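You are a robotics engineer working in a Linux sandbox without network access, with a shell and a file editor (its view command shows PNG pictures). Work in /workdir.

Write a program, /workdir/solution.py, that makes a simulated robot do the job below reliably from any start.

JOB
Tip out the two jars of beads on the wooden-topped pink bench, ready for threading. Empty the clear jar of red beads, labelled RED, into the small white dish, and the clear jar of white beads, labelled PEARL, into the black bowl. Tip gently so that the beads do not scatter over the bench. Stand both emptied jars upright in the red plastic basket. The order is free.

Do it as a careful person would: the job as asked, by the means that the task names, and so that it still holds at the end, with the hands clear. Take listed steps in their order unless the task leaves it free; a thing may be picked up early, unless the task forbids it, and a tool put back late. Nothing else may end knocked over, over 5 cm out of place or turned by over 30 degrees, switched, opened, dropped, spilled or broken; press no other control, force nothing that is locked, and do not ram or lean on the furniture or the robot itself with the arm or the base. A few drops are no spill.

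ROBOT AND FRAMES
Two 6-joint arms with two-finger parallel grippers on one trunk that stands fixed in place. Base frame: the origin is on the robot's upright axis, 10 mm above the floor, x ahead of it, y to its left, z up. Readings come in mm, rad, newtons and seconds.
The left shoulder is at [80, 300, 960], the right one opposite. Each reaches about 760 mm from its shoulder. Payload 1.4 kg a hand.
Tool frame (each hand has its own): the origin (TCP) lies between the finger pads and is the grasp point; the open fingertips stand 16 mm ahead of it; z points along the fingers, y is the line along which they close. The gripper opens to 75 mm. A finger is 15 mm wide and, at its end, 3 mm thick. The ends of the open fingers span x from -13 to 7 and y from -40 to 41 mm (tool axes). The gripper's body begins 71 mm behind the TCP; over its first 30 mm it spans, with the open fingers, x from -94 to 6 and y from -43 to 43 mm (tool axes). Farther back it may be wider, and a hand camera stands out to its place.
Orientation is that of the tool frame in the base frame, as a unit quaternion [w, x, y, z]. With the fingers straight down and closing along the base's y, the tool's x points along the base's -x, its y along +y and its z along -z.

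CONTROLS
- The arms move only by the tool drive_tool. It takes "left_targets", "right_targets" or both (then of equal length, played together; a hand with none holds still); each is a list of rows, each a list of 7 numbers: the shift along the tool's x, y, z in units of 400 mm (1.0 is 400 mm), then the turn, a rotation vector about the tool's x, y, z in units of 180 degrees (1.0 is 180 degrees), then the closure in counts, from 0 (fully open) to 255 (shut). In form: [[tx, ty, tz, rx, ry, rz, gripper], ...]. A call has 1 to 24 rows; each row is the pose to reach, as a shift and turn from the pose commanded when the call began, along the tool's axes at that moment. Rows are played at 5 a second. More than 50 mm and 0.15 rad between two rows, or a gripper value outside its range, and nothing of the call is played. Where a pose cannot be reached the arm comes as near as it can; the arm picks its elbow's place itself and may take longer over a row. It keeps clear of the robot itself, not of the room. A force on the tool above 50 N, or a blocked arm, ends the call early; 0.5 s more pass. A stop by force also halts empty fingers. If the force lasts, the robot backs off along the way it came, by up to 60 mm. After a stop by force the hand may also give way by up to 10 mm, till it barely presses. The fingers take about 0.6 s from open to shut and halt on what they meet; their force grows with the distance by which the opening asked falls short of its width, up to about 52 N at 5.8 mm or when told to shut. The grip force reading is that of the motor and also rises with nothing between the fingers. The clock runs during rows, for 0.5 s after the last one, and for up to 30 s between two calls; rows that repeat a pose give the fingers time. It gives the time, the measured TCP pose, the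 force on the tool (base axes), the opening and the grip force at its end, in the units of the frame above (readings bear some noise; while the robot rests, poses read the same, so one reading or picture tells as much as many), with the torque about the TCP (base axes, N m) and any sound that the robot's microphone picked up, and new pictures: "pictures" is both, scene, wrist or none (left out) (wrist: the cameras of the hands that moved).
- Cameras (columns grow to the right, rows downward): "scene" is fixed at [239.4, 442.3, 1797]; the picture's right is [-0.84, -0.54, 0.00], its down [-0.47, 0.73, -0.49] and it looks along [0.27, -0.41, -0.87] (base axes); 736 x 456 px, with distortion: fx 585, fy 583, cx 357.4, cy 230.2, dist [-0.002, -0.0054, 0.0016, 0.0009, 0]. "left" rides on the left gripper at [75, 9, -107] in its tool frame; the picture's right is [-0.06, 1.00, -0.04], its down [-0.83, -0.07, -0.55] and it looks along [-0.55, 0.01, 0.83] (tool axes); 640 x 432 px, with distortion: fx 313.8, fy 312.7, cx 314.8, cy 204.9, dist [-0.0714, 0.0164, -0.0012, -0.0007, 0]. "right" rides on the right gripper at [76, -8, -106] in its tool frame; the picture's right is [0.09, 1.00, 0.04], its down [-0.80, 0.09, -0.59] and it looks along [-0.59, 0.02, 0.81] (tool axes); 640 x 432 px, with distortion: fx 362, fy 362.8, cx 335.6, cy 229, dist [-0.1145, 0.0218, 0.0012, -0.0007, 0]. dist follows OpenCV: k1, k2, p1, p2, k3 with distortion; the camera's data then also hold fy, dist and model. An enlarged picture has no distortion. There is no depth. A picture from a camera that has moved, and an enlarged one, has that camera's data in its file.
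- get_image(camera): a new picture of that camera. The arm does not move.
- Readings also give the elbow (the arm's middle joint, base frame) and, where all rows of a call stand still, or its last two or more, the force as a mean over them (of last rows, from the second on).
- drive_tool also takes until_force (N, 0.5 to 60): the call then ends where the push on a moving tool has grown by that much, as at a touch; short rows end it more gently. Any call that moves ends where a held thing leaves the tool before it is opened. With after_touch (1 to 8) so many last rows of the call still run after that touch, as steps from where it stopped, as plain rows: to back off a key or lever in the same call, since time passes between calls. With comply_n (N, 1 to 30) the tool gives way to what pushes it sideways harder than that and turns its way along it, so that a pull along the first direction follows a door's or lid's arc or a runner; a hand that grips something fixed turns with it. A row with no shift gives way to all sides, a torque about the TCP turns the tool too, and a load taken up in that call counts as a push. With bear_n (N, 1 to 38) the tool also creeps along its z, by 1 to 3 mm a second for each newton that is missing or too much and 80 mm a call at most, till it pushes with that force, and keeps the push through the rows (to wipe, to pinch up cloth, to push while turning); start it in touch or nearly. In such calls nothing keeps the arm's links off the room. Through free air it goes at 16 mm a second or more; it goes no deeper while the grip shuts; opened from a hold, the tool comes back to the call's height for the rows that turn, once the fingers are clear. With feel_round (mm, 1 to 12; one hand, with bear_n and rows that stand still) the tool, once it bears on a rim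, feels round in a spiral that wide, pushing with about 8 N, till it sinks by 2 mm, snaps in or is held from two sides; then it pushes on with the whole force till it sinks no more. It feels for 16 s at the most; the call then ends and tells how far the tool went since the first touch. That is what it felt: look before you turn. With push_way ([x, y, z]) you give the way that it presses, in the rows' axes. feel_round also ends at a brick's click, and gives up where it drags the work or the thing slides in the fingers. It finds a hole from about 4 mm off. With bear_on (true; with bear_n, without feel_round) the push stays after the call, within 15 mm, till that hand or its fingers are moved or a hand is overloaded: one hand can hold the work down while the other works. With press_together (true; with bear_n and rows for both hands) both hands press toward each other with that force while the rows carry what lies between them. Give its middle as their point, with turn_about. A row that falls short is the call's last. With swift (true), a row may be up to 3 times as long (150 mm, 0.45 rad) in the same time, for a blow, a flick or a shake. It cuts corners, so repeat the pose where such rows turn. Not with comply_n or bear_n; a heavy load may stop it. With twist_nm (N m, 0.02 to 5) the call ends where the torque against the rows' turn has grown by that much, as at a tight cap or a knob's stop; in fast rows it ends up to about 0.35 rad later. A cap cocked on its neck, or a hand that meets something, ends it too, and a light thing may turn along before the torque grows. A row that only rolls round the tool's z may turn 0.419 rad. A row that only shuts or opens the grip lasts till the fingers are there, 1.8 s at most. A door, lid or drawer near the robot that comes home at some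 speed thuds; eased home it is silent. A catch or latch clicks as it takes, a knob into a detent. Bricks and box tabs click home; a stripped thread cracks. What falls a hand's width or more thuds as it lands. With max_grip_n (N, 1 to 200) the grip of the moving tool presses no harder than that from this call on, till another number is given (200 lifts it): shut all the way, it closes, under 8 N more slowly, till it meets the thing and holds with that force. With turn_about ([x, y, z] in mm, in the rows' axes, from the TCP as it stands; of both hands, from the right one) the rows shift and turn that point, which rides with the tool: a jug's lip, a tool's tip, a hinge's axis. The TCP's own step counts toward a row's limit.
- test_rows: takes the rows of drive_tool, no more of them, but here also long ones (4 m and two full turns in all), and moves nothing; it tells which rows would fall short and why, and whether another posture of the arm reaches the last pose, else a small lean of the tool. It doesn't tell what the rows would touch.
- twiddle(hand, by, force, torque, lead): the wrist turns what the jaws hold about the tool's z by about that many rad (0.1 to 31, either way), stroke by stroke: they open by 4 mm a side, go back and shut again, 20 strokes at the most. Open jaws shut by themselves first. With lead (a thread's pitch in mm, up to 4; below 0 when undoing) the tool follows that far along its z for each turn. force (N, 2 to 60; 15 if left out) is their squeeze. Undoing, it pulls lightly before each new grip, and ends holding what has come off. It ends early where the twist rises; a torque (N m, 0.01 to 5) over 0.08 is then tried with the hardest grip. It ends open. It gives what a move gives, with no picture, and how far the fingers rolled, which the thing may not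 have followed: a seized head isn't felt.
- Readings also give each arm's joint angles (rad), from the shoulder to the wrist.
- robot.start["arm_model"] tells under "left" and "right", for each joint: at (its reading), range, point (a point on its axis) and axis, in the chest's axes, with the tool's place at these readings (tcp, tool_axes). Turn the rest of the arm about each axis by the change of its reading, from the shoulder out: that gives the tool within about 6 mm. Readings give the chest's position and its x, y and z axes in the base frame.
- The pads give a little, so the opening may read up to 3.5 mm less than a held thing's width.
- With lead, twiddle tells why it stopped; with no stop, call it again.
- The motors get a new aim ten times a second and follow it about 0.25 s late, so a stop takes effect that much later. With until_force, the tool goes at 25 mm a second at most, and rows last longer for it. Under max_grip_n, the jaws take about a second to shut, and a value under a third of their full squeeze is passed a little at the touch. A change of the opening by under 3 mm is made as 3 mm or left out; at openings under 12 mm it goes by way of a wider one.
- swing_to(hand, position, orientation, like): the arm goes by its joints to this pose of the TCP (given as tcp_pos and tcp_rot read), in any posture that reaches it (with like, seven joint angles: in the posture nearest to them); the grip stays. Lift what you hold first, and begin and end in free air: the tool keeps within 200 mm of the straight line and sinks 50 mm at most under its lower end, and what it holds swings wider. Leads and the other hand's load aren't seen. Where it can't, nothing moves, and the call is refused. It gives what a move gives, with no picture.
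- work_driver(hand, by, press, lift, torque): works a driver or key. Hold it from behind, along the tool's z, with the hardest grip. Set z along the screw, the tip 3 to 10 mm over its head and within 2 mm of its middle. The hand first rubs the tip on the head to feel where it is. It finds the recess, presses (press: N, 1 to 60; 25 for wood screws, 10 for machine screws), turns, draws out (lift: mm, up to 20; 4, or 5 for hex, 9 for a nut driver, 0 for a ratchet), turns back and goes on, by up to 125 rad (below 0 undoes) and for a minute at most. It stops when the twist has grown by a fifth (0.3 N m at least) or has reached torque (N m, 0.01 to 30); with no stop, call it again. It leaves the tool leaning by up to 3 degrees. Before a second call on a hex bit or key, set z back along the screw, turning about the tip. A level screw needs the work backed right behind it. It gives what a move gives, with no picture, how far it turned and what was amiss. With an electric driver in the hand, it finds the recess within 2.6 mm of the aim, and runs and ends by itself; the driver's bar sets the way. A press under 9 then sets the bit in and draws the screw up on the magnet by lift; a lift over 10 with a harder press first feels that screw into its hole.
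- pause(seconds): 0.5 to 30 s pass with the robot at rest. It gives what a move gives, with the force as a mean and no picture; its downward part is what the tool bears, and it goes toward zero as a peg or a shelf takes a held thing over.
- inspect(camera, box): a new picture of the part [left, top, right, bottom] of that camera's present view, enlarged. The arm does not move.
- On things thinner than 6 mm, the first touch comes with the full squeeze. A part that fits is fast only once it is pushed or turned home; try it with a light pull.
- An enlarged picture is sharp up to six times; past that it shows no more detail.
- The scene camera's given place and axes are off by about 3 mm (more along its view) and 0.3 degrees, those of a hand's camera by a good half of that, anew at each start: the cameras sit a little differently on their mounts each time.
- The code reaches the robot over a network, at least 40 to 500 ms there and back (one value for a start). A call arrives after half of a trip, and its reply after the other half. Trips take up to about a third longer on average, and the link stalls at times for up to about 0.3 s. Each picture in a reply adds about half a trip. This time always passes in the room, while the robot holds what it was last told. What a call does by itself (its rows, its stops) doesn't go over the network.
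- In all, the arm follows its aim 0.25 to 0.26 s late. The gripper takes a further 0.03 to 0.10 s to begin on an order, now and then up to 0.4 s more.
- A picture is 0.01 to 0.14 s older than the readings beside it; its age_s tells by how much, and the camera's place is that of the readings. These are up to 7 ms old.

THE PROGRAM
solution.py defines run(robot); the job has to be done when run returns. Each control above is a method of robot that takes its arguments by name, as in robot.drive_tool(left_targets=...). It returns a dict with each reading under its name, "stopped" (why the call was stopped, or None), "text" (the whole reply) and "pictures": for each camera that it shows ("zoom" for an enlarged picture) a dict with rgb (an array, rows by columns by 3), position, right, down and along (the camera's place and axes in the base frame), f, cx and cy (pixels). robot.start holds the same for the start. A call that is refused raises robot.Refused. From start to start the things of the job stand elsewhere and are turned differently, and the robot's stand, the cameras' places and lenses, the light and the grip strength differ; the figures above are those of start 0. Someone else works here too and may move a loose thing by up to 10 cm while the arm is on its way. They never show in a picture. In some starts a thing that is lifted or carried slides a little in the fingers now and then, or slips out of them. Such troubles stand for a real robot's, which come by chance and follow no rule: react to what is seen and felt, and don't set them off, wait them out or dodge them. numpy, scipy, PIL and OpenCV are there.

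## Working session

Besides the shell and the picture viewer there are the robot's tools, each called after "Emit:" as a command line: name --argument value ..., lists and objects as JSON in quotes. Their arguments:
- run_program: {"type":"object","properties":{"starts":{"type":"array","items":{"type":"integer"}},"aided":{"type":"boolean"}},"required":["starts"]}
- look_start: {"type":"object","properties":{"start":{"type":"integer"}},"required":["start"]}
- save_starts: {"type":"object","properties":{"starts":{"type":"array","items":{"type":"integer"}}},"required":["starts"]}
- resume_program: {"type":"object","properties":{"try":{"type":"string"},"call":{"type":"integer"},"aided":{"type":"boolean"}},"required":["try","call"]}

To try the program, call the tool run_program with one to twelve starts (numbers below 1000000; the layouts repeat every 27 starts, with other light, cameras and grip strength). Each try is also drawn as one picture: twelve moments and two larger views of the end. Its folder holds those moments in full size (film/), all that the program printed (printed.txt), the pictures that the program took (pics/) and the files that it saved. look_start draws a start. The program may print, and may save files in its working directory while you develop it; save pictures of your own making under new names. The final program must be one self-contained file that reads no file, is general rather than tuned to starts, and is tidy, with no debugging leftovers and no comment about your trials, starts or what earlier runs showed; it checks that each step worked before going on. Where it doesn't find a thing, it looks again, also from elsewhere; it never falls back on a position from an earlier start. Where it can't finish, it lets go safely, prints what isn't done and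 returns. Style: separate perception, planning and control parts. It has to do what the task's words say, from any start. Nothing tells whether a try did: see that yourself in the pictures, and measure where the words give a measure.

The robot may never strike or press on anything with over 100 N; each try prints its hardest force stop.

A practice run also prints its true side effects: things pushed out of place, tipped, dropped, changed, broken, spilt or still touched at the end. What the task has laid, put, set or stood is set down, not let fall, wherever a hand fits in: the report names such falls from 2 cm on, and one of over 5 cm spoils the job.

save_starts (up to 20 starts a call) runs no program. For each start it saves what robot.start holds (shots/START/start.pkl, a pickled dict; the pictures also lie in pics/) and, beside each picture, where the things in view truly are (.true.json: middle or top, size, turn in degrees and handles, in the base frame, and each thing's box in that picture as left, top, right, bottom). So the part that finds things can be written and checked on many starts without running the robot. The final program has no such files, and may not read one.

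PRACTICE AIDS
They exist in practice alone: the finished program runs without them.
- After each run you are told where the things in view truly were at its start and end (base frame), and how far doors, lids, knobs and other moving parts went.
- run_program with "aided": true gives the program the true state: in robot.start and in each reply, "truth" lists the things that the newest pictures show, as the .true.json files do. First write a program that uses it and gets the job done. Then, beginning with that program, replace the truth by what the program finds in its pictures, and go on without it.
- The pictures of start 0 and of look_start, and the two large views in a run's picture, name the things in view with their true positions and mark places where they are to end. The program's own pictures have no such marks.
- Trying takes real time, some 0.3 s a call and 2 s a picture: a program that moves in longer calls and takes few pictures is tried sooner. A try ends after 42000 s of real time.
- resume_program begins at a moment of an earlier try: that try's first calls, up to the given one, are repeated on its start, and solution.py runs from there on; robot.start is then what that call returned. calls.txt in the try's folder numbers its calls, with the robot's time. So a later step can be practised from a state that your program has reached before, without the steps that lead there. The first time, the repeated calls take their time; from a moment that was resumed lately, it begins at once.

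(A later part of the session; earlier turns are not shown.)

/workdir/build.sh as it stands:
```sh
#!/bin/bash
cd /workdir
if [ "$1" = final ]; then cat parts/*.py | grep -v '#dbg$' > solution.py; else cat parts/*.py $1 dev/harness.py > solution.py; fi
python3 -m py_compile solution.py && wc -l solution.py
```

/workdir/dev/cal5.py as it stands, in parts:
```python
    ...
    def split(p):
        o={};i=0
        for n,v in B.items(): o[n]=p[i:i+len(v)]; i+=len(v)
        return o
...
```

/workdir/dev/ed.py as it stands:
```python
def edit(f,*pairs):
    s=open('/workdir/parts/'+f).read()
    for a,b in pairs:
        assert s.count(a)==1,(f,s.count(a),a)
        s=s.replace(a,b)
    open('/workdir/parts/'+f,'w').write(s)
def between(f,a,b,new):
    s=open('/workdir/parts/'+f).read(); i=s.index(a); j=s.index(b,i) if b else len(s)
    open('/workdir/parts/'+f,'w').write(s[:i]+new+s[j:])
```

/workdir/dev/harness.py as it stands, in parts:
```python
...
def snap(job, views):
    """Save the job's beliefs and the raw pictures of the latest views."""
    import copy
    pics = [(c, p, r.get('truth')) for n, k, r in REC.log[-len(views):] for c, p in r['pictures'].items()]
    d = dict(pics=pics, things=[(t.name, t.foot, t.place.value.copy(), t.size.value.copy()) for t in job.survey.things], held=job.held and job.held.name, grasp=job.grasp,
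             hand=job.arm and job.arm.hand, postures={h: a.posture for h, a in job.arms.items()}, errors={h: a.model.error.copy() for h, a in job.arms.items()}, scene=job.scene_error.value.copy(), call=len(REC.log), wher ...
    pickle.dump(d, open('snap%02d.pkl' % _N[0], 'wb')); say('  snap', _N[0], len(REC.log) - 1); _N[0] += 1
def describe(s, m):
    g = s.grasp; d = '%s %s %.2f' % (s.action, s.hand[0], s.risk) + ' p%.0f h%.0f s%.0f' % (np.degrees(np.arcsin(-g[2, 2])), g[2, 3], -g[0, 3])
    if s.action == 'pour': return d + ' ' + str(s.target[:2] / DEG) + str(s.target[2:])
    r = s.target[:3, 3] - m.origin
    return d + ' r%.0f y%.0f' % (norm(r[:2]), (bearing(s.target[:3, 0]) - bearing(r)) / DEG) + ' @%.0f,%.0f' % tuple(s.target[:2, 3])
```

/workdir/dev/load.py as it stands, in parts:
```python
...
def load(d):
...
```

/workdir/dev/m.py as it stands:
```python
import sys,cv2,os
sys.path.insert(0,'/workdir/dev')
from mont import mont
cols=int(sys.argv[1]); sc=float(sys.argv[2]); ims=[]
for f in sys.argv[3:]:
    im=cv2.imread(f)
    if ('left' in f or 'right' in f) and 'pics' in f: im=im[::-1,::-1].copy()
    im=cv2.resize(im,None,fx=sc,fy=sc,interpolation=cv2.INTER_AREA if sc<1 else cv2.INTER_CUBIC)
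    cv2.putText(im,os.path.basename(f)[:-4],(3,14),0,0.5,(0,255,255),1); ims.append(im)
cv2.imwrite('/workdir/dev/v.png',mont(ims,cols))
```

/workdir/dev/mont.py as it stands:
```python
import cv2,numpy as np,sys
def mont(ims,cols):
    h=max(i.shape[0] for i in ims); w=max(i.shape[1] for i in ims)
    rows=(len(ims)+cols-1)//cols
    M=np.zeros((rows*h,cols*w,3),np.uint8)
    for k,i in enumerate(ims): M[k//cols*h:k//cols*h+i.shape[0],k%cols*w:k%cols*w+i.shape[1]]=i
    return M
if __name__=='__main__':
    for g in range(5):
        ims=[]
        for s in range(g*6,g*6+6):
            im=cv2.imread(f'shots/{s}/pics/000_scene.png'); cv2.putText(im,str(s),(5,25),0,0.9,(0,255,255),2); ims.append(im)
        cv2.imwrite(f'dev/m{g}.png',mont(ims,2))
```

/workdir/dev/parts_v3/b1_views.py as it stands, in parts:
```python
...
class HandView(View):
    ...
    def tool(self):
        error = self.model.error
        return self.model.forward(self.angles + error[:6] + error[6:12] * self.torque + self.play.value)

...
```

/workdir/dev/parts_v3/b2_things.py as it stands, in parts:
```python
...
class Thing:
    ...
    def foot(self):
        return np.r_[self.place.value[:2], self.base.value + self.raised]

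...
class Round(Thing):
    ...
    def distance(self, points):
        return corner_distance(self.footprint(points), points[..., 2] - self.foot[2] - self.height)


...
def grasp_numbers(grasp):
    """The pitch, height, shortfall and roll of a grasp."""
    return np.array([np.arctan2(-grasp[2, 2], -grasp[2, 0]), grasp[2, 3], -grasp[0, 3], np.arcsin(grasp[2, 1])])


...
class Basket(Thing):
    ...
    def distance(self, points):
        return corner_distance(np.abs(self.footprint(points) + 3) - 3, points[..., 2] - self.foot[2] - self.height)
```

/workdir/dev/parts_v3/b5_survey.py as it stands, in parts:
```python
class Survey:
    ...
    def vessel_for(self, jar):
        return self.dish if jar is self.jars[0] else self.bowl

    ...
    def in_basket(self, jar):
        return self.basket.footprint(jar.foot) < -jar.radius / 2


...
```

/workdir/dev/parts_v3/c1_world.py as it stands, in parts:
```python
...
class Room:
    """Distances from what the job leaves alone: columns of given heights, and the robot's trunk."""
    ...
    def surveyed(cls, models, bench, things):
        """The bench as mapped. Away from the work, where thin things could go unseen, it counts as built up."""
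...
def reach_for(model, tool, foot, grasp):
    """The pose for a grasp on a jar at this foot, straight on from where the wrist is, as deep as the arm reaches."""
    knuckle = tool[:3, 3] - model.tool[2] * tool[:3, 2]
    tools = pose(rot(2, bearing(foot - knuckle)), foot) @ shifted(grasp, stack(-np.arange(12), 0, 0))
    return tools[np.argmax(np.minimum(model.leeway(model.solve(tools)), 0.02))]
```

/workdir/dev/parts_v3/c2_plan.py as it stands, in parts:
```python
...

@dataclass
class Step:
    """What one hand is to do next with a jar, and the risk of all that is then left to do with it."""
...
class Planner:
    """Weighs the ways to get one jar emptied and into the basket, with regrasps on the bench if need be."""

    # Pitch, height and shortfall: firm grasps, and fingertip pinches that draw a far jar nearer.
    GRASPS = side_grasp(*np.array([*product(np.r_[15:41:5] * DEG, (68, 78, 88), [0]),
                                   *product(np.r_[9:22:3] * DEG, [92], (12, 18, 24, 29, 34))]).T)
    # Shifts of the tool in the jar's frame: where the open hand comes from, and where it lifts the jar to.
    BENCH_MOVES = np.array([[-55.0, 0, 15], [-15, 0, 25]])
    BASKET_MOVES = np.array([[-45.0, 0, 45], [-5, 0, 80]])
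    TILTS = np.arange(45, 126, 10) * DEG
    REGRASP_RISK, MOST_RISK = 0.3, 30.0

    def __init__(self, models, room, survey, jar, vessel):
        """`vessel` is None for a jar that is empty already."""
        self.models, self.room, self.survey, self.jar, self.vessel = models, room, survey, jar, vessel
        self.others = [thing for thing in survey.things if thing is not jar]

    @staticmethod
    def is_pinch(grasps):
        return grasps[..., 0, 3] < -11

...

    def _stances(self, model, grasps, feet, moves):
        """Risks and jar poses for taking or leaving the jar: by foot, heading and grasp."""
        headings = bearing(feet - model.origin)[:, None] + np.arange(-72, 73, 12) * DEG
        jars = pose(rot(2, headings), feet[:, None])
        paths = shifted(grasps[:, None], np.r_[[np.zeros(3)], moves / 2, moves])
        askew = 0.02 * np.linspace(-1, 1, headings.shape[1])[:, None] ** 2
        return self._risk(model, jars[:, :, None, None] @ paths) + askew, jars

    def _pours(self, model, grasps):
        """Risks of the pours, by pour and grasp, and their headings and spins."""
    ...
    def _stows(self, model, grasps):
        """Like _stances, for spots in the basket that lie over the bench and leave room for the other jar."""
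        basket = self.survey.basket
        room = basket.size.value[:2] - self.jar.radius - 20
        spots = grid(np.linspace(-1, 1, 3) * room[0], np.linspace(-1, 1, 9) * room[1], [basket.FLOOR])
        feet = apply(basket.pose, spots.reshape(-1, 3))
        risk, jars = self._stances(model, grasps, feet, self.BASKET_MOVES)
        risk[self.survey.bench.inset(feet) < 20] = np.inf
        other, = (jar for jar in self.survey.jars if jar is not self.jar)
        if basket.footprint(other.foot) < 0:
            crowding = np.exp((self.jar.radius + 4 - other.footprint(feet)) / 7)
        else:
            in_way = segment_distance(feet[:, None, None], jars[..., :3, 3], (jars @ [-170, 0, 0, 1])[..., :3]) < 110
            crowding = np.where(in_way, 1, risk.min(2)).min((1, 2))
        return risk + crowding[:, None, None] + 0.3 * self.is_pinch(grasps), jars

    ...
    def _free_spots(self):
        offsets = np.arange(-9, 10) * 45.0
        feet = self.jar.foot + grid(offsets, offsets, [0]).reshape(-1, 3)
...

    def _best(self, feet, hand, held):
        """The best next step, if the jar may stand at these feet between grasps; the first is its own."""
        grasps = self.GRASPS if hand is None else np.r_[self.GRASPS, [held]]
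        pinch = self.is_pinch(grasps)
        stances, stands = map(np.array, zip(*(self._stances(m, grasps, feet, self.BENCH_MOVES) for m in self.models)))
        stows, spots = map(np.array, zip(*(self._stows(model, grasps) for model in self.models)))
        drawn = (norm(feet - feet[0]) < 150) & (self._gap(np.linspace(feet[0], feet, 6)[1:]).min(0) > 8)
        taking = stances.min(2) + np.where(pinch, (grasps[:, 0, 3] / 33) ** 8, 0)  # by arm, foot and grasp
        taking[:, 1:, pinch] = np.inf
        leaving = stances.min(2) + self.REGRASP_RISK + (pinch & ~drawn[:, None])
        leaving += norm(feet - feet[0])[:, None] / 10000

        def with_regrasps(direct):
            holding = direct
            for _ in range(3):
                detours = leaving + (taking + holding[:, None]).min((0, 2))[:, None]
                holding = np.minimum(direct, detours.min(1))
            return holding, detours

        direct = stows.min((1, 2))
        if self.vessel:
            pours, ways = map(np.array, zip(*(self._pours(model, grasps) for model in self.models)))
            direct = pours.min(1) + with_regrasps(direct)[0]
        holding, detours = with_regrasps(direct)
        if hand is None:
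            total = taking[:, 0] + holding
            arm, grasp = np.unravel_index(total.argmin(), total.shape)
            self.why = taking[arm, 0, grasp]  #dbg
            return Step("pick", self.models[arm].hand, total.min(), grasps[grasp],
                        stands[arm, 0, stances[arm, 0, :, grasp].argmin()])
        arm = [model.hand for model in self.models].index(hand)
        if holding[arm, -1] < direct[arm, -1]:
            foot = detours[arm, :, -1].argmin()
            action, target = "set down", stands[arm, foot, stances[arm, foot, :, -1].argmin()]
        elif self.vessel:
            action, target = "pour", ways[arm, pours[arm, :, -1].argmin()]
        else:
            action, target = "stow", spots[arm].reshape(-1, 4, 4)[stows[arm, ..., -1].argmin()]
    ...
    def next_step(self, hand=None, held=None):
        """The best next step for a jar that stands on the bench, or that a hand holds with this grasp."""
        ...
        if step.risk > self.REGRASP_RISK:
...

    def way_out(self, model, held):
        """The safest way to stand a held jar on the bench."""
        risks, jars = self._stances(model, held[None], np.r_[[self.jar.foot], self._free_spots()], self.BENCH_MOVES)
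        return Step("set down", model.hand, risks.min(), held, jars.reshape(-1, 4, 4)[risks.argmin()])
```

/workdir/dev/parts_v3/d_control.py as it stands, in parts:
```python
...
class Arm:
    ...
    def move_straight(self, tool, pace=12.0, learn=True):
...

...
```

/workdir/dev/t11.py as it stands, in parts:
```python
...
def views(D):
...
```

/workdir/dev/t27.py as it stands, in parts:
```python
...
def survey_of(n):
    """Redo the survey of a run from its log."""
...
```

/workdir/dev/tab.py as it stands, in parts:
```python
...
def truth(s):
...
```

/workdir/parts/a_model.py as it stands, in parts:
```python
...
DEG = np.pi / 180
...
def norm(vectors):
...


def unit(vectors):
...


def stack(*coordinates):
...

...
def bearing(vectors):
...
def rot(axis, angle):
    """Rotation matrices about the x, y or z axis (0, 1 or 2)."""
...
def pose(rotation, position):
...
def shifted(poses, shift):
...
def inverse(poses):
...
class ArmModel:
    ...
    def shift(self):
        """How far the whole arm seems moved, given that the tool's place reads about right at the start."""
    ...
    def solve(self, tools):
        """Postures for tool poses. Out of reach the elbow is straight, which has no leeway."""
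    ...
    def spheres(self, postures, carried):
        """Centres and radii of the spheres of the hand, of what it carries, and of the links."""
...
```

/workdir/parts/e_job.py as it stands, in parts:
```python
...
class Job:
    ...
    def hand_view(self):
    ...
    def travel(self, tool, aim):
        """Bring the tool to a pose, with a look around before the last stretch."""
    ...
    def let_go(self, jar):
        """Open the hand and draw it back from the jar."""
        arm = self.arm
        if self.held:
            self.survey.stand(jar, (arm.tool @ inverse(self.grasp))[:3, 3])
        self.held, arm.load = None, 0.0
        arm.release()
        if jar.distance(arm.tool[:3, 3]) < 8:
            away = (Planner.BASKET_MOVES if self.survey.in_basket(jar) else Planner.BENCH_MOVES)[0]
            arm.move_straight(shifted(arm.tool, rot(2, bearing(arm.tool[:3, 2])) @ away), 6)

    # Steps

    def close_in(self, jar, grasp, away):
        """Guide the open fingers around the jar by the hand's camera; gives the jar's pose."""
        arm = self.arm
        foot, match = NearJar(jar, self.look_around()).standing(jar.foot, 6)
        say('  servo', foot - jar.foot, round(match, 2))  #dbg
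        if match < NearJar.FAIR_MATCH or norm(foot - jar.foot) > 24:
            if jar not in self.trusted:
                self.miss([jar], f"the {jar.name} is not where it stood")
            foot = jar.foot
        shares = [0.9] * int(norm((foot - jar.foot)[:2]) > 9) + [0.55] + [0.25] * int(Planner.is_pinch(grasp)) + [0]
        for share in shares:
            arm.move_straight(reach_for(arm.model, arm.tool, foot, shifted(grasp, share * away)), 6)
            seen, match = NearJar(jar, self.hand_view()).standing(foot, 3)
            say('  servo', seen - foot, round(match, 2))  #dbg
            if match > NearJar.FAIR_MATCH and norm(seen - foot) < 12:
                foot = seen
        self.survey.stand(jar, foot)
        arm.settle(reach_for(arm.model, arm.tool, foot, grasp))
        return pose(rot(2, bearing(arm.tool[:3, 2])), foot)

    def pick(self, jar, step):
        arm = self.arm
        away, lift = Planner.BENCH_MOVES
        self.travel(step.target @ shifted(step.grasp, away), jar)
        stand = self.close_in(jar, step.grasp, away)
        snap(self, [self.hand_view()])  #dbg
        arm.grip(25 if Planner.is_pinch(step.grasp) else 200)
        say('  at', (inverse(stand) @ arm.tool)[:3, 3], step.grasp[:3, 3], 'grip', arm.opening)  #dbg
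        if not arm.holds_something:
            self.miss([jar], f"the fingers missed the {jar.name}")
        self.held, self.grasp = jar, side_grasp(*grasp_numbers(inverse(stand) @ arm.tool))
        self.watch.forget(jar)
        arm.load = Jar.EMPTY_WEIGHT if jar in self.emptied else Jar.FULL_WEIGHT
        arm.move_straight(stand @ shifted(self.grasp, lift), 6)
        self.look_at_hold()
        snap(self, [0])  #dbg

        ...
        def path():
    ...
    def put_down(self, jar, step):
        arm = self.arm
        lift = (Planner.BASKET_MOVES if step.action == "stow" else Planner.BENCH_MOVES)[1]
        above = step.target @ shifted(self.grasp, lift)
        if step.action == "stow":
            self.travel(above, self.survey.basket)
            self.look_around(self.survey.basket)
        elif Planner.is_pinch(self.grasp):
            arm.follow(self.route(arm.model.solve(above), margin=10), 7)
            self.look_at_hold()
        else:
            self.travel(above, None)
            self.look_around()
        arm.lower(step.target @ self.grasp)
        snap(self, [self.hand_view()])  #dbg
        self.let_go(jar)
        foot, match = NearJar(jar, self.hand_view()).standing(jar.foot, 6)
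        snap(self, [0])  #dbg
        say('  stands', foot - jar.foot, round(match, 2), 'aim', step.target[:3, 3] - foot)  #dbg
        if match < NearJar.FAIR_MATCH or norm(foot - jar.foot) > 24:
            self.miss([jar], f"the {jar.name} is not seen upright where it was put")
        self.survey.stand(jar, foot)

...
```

```bash
cd /workdir && cat > dev/t44.py <<'E'
from t27 import *
S.say=lambda *a:0
exec('def describe'+open('/workdir/dev/harness.py').read().split('def describe')[1],S.__dict__)
def world(n,fresh=False):
    f='/workdir/dev/wd_%d.pkl'%n
    if fresh or not os.path.exists(f):
        o=survey_of(n); o.survey.views.clear(); pickle.dump(o,open(f,'wb'))
    o=pickle.load(open(f,'rb')); ms=list(o.models.values())
    o.room=S.Room.surveyed(ms,o.survey.bench,o.survey.things); o.workers=[m for m in ms if S.norm((o.survey.middle-m.origin)[:2])<800]
    return o
if __name__=='__main__':
  for n in map(int,sys.argv[1:]):
    o=world(n); out=[]
    for jar in o.survey.jars:
        p=S.Planner(o.workers,o.room,o.survey,jar,o.survey.vessel_for(jar)); s=p.next_step(); m=o.models[s.hand]
        out.append(S.describe(s,m)+' take %.2f c%.0f'%(p.why,m.shift@S.unit(jar.foot-m.origin)))
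    print(n,' | '.join(out),flush=True)
E
(timeout 560 python3 dev/t44.py 159 154 157 110 161 117 55 56 > /tmp/a.txt 2>&1 & timeout 560 python3 dev/t44.py 114 129 64 74 75 78 118 > /tmp/b.txt 2>&1; wait; cat /tmp/a.txt /tmp/b.txt)
```

```text
159 pick r 17.03 p9 h92 s29 r757 y12 @772,6 take 10.23 c18 | pick r 0.57 p25 h88 s0 r667 y-24 @724,-126 take 0.16 c18
154 pick l 0.94 p18 h92 s24 r748 y12 @813,303 take 0.17 c5 | pick l 1.02 p18 h92 s24 r668 y-48 @677,33 take 0.26 c4
157 pick l 0.52 p15 h88 s0 r728 y-12 @658,733 take 0.19 c9 | pick l 0.32 p25 h68 s0 r523 y-48 @519,570 take 0.08 c9
110 pick l 2.71 p12 h92 s29 r760 y-24 @802,230 take 1.98 c-15 | pick l 1.65 p21 h92 s24 r710 y-24 @743,166 take 0.41 c-15
161 pick l 1.48 p18 h92 s18 r757 y0 @809,187 take 0.14 c0 | pick l 0.38 p25 h78 s0 r609 y-36 @606,24 take 0.07 c2
117 pick l 0.20 p30 h78 s0 r596 y-36 @616,54 take 0.05 c11 | pick l 2.32 p15 h92 s24 r757 y0 @817,159 take 1.07 c12
55 pick l 3.70 p15 h92 s24 r766 y-12 @784,110 take 2.42 c-19 | pick l 0.37 p20 h88 s0 r692 y-12 @729,224 take 0.14 c-20
56 pick l 2.82 p9 h92 s29 r766 y-24 @809,228 take 1.84 c-15 | pick l 1.62 p15 h88 s0 r716 y-24 @749,164 take 0.93 c-16
114 pick l 0.79 p15 h88 s0 r634 y12 @689,181 take 0.10 c5 | pick l 0.82 p15 h92 s18 r711 y36 @734,54 take 0.11 c6
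129 pick r 1.63 p30 h88 s0 r681 y12 @683,-18 take 0.51 c2 | pick l 2.58 p15 h92 s29 r767 y0 @796,63 take 0.93 c5
64 pick l 2.46 p15 h92 s24 r764 y0 @813,161 take 0.26 c1 | pick r 0.95 p15 h88 s0 r739 y12 @717,25 take 0.38 c-7
74 pick r 1.47 p12 h92 s24 r773 y-12 @778,-39 take 0.48 c-9 | pick l 1.03 p20 h78 s0 r672 y0 @722,144 take 0.16 c8
75 pick r 1.23 p30 h88 s0 r682 y12 @681,-16 take 0.15 c-0 | pick l 1.87 p15 h92 s24 r767 y0 @793,65 take 0.41 c2
78 pick r 12.64 p12 h92 s29 r752 y12 @771,2 take 10.27 c20 | pick r 2.03 p20 h78 s0 r663 y-36 @722,-130 take 1.79 c21
118 pick l 2.59 p15 h92 s24 r764 y0 @814,162 take 0.27 c2 | pick r 0.99 p15 h88 s0 r742 y12 @719,27 take 0.41 c-7
```

```bash
cd /workdir && python3 dev/m.py 3 0.9 shots/24/pics/*scene.png $(ls runs/008_start78/pics/*scene.png | sed -n 2p) runs/013_start159/pics/004_scene.png; cat > /tmp/t.py <<'E'
import sys; sys.path.insert(0,'dev')
from t44 import *
for n in (78,159):
    o=world(n); b=o.survey.bench; i,j=((np.array([570,-70])-S.Room.LOW[:2])/6).astype(int)
    print(b.clutter[i:i+20:2,j:j+26].astype(int)); print([ (k,t['centre'],t.get('size'),t.get('foot_top_z')) for k,t in o.truth.items() if 'deliv' in k])
E
python3 /tmp/t.py
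```

```text
[[  0   0   0   0   0   0   0   0   0   0   0   0   0   0   0   0   0   0   0   0   0   0   0   0   0   0]
 [  0   0   0   0   0   0   0   0   0   0   0 116 132 132 124 124   0   0   0   0   0   0   0   0   0   0]
 [  0   0   0   0   0   0   0   0  10 147 147 147 116 132 132 124 162 162  10  10   0   0   0   0   0   0]
 [  0   0   0   0   0   0   0  10 139 147 147 147 147 155 162 162 162 162 162 147  10   0   0   0   0   0]
 [  0   0   0   0   0   0   0  10 139 147 147 147 147 147 155 155 155 155 155 147  54   0   0   0   0   0]
 [  0   0   0   0   0   0   0  10 139 139 139 147 147 147 147 147 147 147 147 139  93   0   0   0   0   0]
 [  0   0   0   0   0   0   0  10 139 139 139 139 139 139 139 139 139 139 139 139 108   0   0   0   0   0]
 [  0   0   0   0   0   0   0   0  10  66 124 124 124 124 124 124 124 124 108 108  24   0   0   0   0   0]
 [  0   0   0   0   0   0   0   0  10  24  30  60 100 100 100 100  66  72  85 100 100   0   0   0   0   0]
 [  0   0   0   0   0   0   0   0  10  10  12  12  36  42  42  42  48  60  85  85  85   0   0   0   0   0]]
[]
[[  0   0   0   0   0   0   0   0   0   0   0   0   0   0   0   0   0   0   0   0   0   0   0   0   0   0]
 [  0   0   0   0   0   0   0   0   0   0   0  85  93 139 155 155 155 147   0   0   0   0   0   0   0   0]
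 [  0   0   0   0   0   0   0   0   0   0  85 116 124 132 155 155 155 155 139  10   0   0   0   0   0   0]
 [  0   0   0   0   0   0   0  10 132 139 147 147 147 147 147 155 155 155 155 147  72  10   0   0   0   0]
 [  0   0   0   0   0   0   0  10 132 139 139 147 147 147 147 155 155 155 155 147 132  10   0   0   0   0]
 [  0   0   0   0   0   0   0  10 132 139 139 139 139 139 139 139 147 147 147 147 132 124   0   0   0   0]
 [  0   0   0   0   0   0   0  10 132 139 139 139 139 139 139 139 139 139 139 139 132 124   0   0   0   0]
 [  0   0   0   0   0   0   0   0   0  42  72  93 116 116  66  66  72  85  93 108 116 116 108   0   0   0]
 [  0   0   0   0   0   0   0   0   0  10  30  36  54  54  54  54  60  78  78  85 100 108 108  93   0   0]
 [  0   0   0   0   0   0   0   0   0   0  10  18  24  24  42  42  48  54  66  72  85  93  93  93   0   0]]
[]
```

View /workdir/dev/v.png

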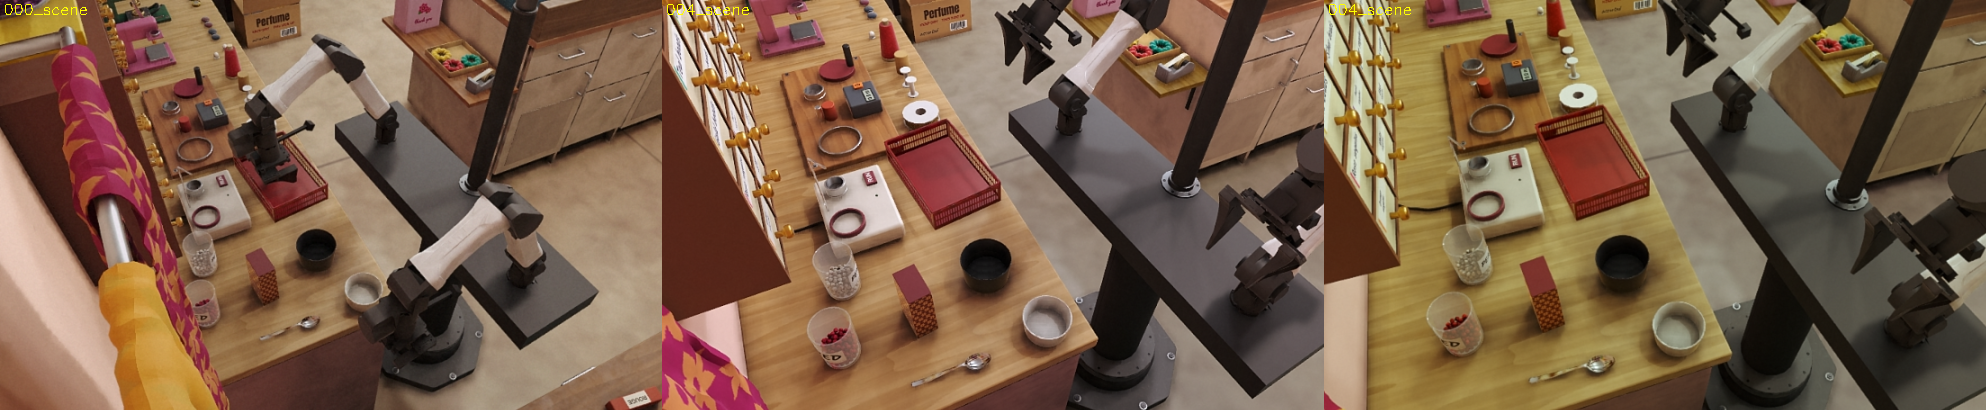

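```bash
cd /workdir && cat > /tmp/e.py <<'E'
import sys; sys.path.insert(0,'/workdir/dev')
from ed import *
edit('c2_plan.py',
("""@dataclass
class Step:""",'''def stations(grasps, in_basket=False):
    """In the jar's frame: where the open hand stands before it comes to the grasps, and where it lifts the jar to."""
    back, lift = ([-45, 0, 45], [-5, 0, 80]) if in_basket else ([-55, 0, 15], [-15, 0, 25])
    return shifted(grasps, back - grasps[..., :3, 3] * [1, 0, 0]), shifted(grasps, lift)


@dataclass
class Step:'''),
("""    # Shifts of the tool in the jar's frame: where the open hand comes from, and where it lifts the jar to.
    BENCH_MOVES = np.array([[-55.0, 0, 15], [-15, 0, 25]])
    BASKET_MOVES = np.array([[-45.0, 0, 45], [-5, 0, 80]])
""",""),
("def _stances(self, model, grasps, feet, moves):","def _stances(self, model, grasps, feet, in_basket=False, step=12):"),
("np.arange(-72, 73, 12) * DEG","np.arange(-72, 73, step) * DEG"),
("""        paths = shifted(grasps[:, None], np.r_[[np.zeros(3)], moves / 2, moves])
""","""        back, lifted = stations(grasps, in_basket)
        paths = np.stack([back, (back + grasps) / 2, grasps, (grasps + lifted) / 2, lifted], 1)
"""),
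("self._stances(model, grasps, feet, self.BASKET_MOVES)","self._stances(model, grasps, feet, in_basket=True)"),
("""        stances, stands = map(np.array, zip(*(self._stances(m, grasps, feet, self.BENCH_MOVES) for m in self.models)))
        stows, spots = map(np.array, zip(*(self._stows(model, grasps) for model in self.models)))
""","""        picks, seats = self._by_arm(self._stances, grasps, feet[:1], step=3)
        stances, stands = self._by_arm(self._stances, grasps, feet)
        stows, spots = self._by_arm(self._stows, grasps)
"""),
("""        taking = stances.min(2) + np.where(pinch, (grasps[:, 0, 3] / 33) ** 8, 0)  # by arm, foot and grasp
        taking[:, 1:, pinch] = np.inf
""","""        taking = np.where(pinch, np.inf, stances.min(2))  # by arm, foot and grasp
        taking[:, :1] = picks.min(2) + (grasps[:, 0, 3] / 33) ** 8
"""),
("map(np.array, zip(*(self._pours(model, grasps) for model in self.models)))","self._by_arm(self._pours, grasps)"),
("stands[arm, 0, stances[arm, 0, :, grasp].argmin()]","seats[arm, 0, picks[arm, 0, :, grasp].argmin()]"),
("np.r_[[self.jar.foot], self._free_spots()], self.BENCH_MOVES)","np.r_[[self.jar.foot], self._free_spots()])"),
("    def _best(self, feet, hand, held):",'''    def _by_arm(self, table, *arguments, **options):
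        return map(np.array, zip(*(table(model, *arguments, **options) for model in self.models)))

    def _best(self, feet, hand, held):'''))
edit('e_job.py',
("""            away = (Planner.BASKET_MOVES if self.survey.in_basket(jar) else Planner.BENCH_MOVES)[0]
            arm.move_straight(shifted(arm.tool, rot(2, bearing(arm.tool[:3, 2])) @ away), 6)
""","""            stand = pose(rot(2, bearing(arm.tool[:3, 2])), jar.foot)
            back, _ = stations(inverse(stand) @ arm.tool, self.survey.in_basket(jar))
            arm.move_straight(stand @ back, 6)
"""),
("def close_in(self, jar, grasp, away):","def close_in(self, jar, grasp):"),
("""        shares = [0.9] * int(norm((foot - jar.foot)[:2]) > 9) + [0.55] + [0.25] * int(Planner.is_pinch(grasp)) + [0]
        for share in shares:
            arm.move_straight(reach_for(arm.model, arm.tool, foot, shifted(grasp, share * away)), 6)
""","""        back, _ = stations(grasp)
        for share in (0.9, 0.55, 0) if norm((foot - jar.foot)[:2]) > 9 else (0.55, 0):
            arm.move_straight(reach_for(arm.model, arm.tool, foot, grasp + share * (back - grasp)), 6)
"""),
("""        away, lift = Planner.BENCH_MOVES
        self.travel(step.target @ shifted(step.grasp, away), jar)
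        stand = self.close_in(jar, step.grasp, away)
        snap(self, [self.hand_view()])  #dbg
""","""        back, _ = stations(step.grasp)
        self.travel(step.target @ back, jar)
        stand = self.close_in(jar, step.grasp)
        snap(self, [self.hand_view()])  #dbg
"""),
("""        arm.move_straight(stand @ shifted(self.grasp, lift), 6)
""","""        _, lifted = stations(self.grasp)
        arm.move_straight(stand @ lifted, 6)
"""),
("""        lift = (Planner.BASKET_MOVES if step.action == "stow" else Planner.BENCH_MOVES)[1]
        above = step.target @ shifted(self.grasp, lift)
""","""        _, lifted = stations(self.grasp, in_basket=step.action == "stow")
        above = step.target @ lifted
"""))
E
python3 /tmp/e.py; grep -n MOVES parts/*; cat > /tmp/t.py <<'E'
import sys; sys.path.insert(0,'dev')
from t44 import *
for n in (159,78):
    o=world(n); o.survey.stand(o.survey.jars[1],np.array([425,-350,0])); jar=o.survey.jars[0]
    p=S.Planner(o.workers,o.room,o.survey,jar,o.survey.vessel_for(jar)); s=p.next_step(); m=o.models[s.hand]
    print(S.describe(s,m),p.why); s2=p.next_step(s.hand,s.grasp); print(S.describe(s2,m))
    for m in o.workers:
        r,j=p._stances(m,p.GRASPS,jar.foot[None],step=3); r=r[0]+(p.GRASPS[:,0,3]/33)**8
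        for k in range(len(r)):
            if r[k].min()<30:
                g=p.GRASPS[r[k].argmin()]; T=j[0,k]@np.array([S.stations(g)[0],g,S.stations(g)[1]]); c,ra=m.spheres(m.solve(T),S.NOTHING); d=o.room.distance(c)-ra
                print(m.hand,k*3-72,'%.2f'%r[k].min(),(S.grasp_numbers(g)/[S.DEG,1,1,1]).round()[:3],d.min(1).round(),d.argmin(1))
E
python3 /tmp/t.py
```

```text
pick l 9.77 p9 h92 s29 r766 y-21 @772,6 7.324550588436833
set down l 2.45 p9 h92 s29 r616 y24 @547,-84
left -24 8.26 [ 9. 92. 34.] [-10.  -7.  -5.] [21 33 21]
left -21 7.32 [ 9. 92. 29.] [-10.  -9.  -6.] [21 33 21]
left -18 9.99 [ 9. 92. 24.] [-12.  -7.   0.] [21 33 21]
left -15 11.18 [15. 92. 34.] [-12.  -7.  -5.] [21 33 21]
left -12 23.24 [ 9. 92. 18.] [-18.   0.  -2.] [21 21 33]
left -9 23.21 [ 9. 92. 18.] [-18.   0.  -3.] [21 21 33]
left -6 23.57 [15. 92. 29.] [-18.  -6.  -5.] [21 21 33]
left -3 24.51 [18. 92. 34.] [-18.  -8.  -9.] [21 21 33]
left 0 24.50 [18. 92. 34.] [-18.  -8.  -9.] [21 21 33]
left 3 24.51 [18. 92. 34.] [-18. -10.  -9.] [21 33 33]
left 6 24.53 [18. 92. 34.] [-18. -12.  -9.] [21 41 33]
right 0 24.51 [15. 92. 34.] [-18. -10.  -7.] [20 32 32]
right 3 23.29 [ 9. 92. 24.] [-18.  -7. -12.] [20 46 32]
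right 6 23.30 [ 9. 92. 24.] [-18.  -7.  -6.] [20 46 20]
right 9 23.31 [ 9. 92. 24.] [-18.  -7.  -6.] [20 46 20]
right 12 23.35 [ 9. 92. 24.] [-18.  -7.  -6.] [20 46 20]
right 15 7.33 [ 9. 92. 29.] [-10.  -7.  -6.] [20 46 20]
right 18 6.15 [ 9. 92. 34.] [-1. -7. -5.] [20 46 20]
pick r 6.18 p12 h92 s34 r752 y18 @771,2 4.238033190059854
set down r 1.94 p12 h92 s34 r510 y-12 @546,-88
left -24 8.23 [ 9. 92. 34.] [-10.  -7.  -5.] [21 46 21]
left -21 10.24 [ 9. 92. 29.] [-12.  -7.  -5.] [21 46 21]
left -18 23.30 [ 9. 92. 24.] [-18.  -6.  -5.] [21 21 21]
left -15 23.26 [ 9. 92. 24.] [-18.  -6.  -5.] [21 21 21]
left -12 23.21 [ 9. 92. 18.] [-18.  -1.  -1.] [21 21 21]
left -9 23.19 [ 9. 92. 18.] [-18.  -1.  -1.] [21 21 21]
left -6 13.54 [18. 92. 34.] [-14. -10.  -3.] [33 21 33]
left -3 18.72 [18. 92. 34.] [-16.  -9.  -9.] [33 33 33]
left 0 18.71 [18. 92. 34.] [-16. -14.  -9.] [33 33 33]
left 3 18.72 [18. 92. 34.] [-16. -14.  -7.] [33 33 33]
left 6 18.73 [18. 92. 34.] [-16. -14.  -4.] [33 33 33]
left 9 18.79 [18. 92. 34.] [-16. -14.  -6.] [33 33 40]
right 0 23.25 [ 9. 92. 18.] [-18.  -4.  -5.] [20 32 32]
right 3 23.25 [ 9. 92. 18.] [-18.  -3.  -4.] [20 32 32]
right 6 23.27 [ 9. 92. 18.] [-18.  -1.  -2.] [20 20 32]
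right 9 23.29 [ 9. 92. 24.] [-18.  -6.  -5.] [20 20 20]
right 12 9.98 [ 9. 92. 24.] [-12.  -5.  -5.] [20 20 20]
right 15 7.09 [ 9. 92. 24.] [-10.  -3.  -5.] [20 20 20]
right 18 3.86 [ 9. 92. 29.] [-5. -1.  0.] [20 49 20]
right 21 9.52 [ 9. 92. 34.] [ -5. -11.   4.] [49 49 20]
```

```bash
cd /workdir && cat > /tmp/e.py <<'E'
import sys; sys.path.insert(0,'/workdir/dev')
from ed import *
between('c1_world.py',"        layers = np.array([cv2.distanceTransform","    @classmethod\n    def unseen",'''        free = np.array([(tops < height) & (height < ceilings) for height in heights])
        self.field = np.moveaxis(np.where(free, self._depths(free), -self._depths(~free)), 0, 2)

    def _depths(self, region):
        """How far each cell of a stack of layers lies within the region."""
        layers = np.array([cv2.distanceTransform(np.uint8(layer), cv2.DIST_L2, 0) for layer in region])
        layers = np.minimum(layers, self.RANGE) ** 2
        squares = layers.copy()
        for gap in range(1, self.RANGE):
            np.minimum(squares[gap:], layers[:-gap] + gap ** 2, out=squares[gap:])
            np.minimum(squares[:-gap], layers[gap:] + gap ** 2, out=squares[:-gap])
        return (np.sqrt(squares) - 0.5) * self.STEP

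''')
E
python3 /tmp/e.py; time python3 /tmp/t.py | head -16; ./build.sh
```

```text
pick l 9.77 p9 h92 s29 r766 y-21 @772,6 7.324550588436833
set down l 2.45 p9 h92 s29 r616 y24 @547,-84
left -24 8.26 [ 9. 92. 34.] [-10.  -7.  -5.] [21 33 21]
left -21 7.32 [ 9. 92. 29.] [-10.  -9.  -6.] [21 33 21]
left -18 9.99 [ 9. 92. 24.] [-12.  -7.   0.] [21 33 21]
left -15 11.18 [15. 92. 34.] [-12.  -7.  -5.] [21 33 21]
left -12 23.24 [ 9. 92. 18.] [-18.   0.  -2.] [21 21 33]
left -9 23.21 [ 9. 92. 18.] [-18.   0.  -3.] [21 21 33]
left -6 23.57 [15. 92. 29.] [-18.  -6.  -5.] [21 21 33]
left -3 24.51 [18. 92. 34.] [-18.  -8.  -9.] [21 21 33]
left 0 24.50 [18. 92. 34.] [-18.  -8.  -9.] [21 21 33]
left 3 24.51 [18. 92. 34.] [-18. -10.  -9.] [21 33 33]
left 6 24.53 [18. 92. 34.] [-18. -12.  -9.] [21 41 33]
right 0 24.51 [15. 92. 34.] [-18. -10.  -7.] [20 32 32]
right 3 23.29 [ 9. 92. 24.] [-18.  -7. -12.] [20 46 32]
right 6 23.30 [ 9. 92. 24.] [-18.  -7.  -6.] [20 46 20]
1964 solution.py
real	0m15.841s
user	0m15.635s
sys	0m0.538s
```

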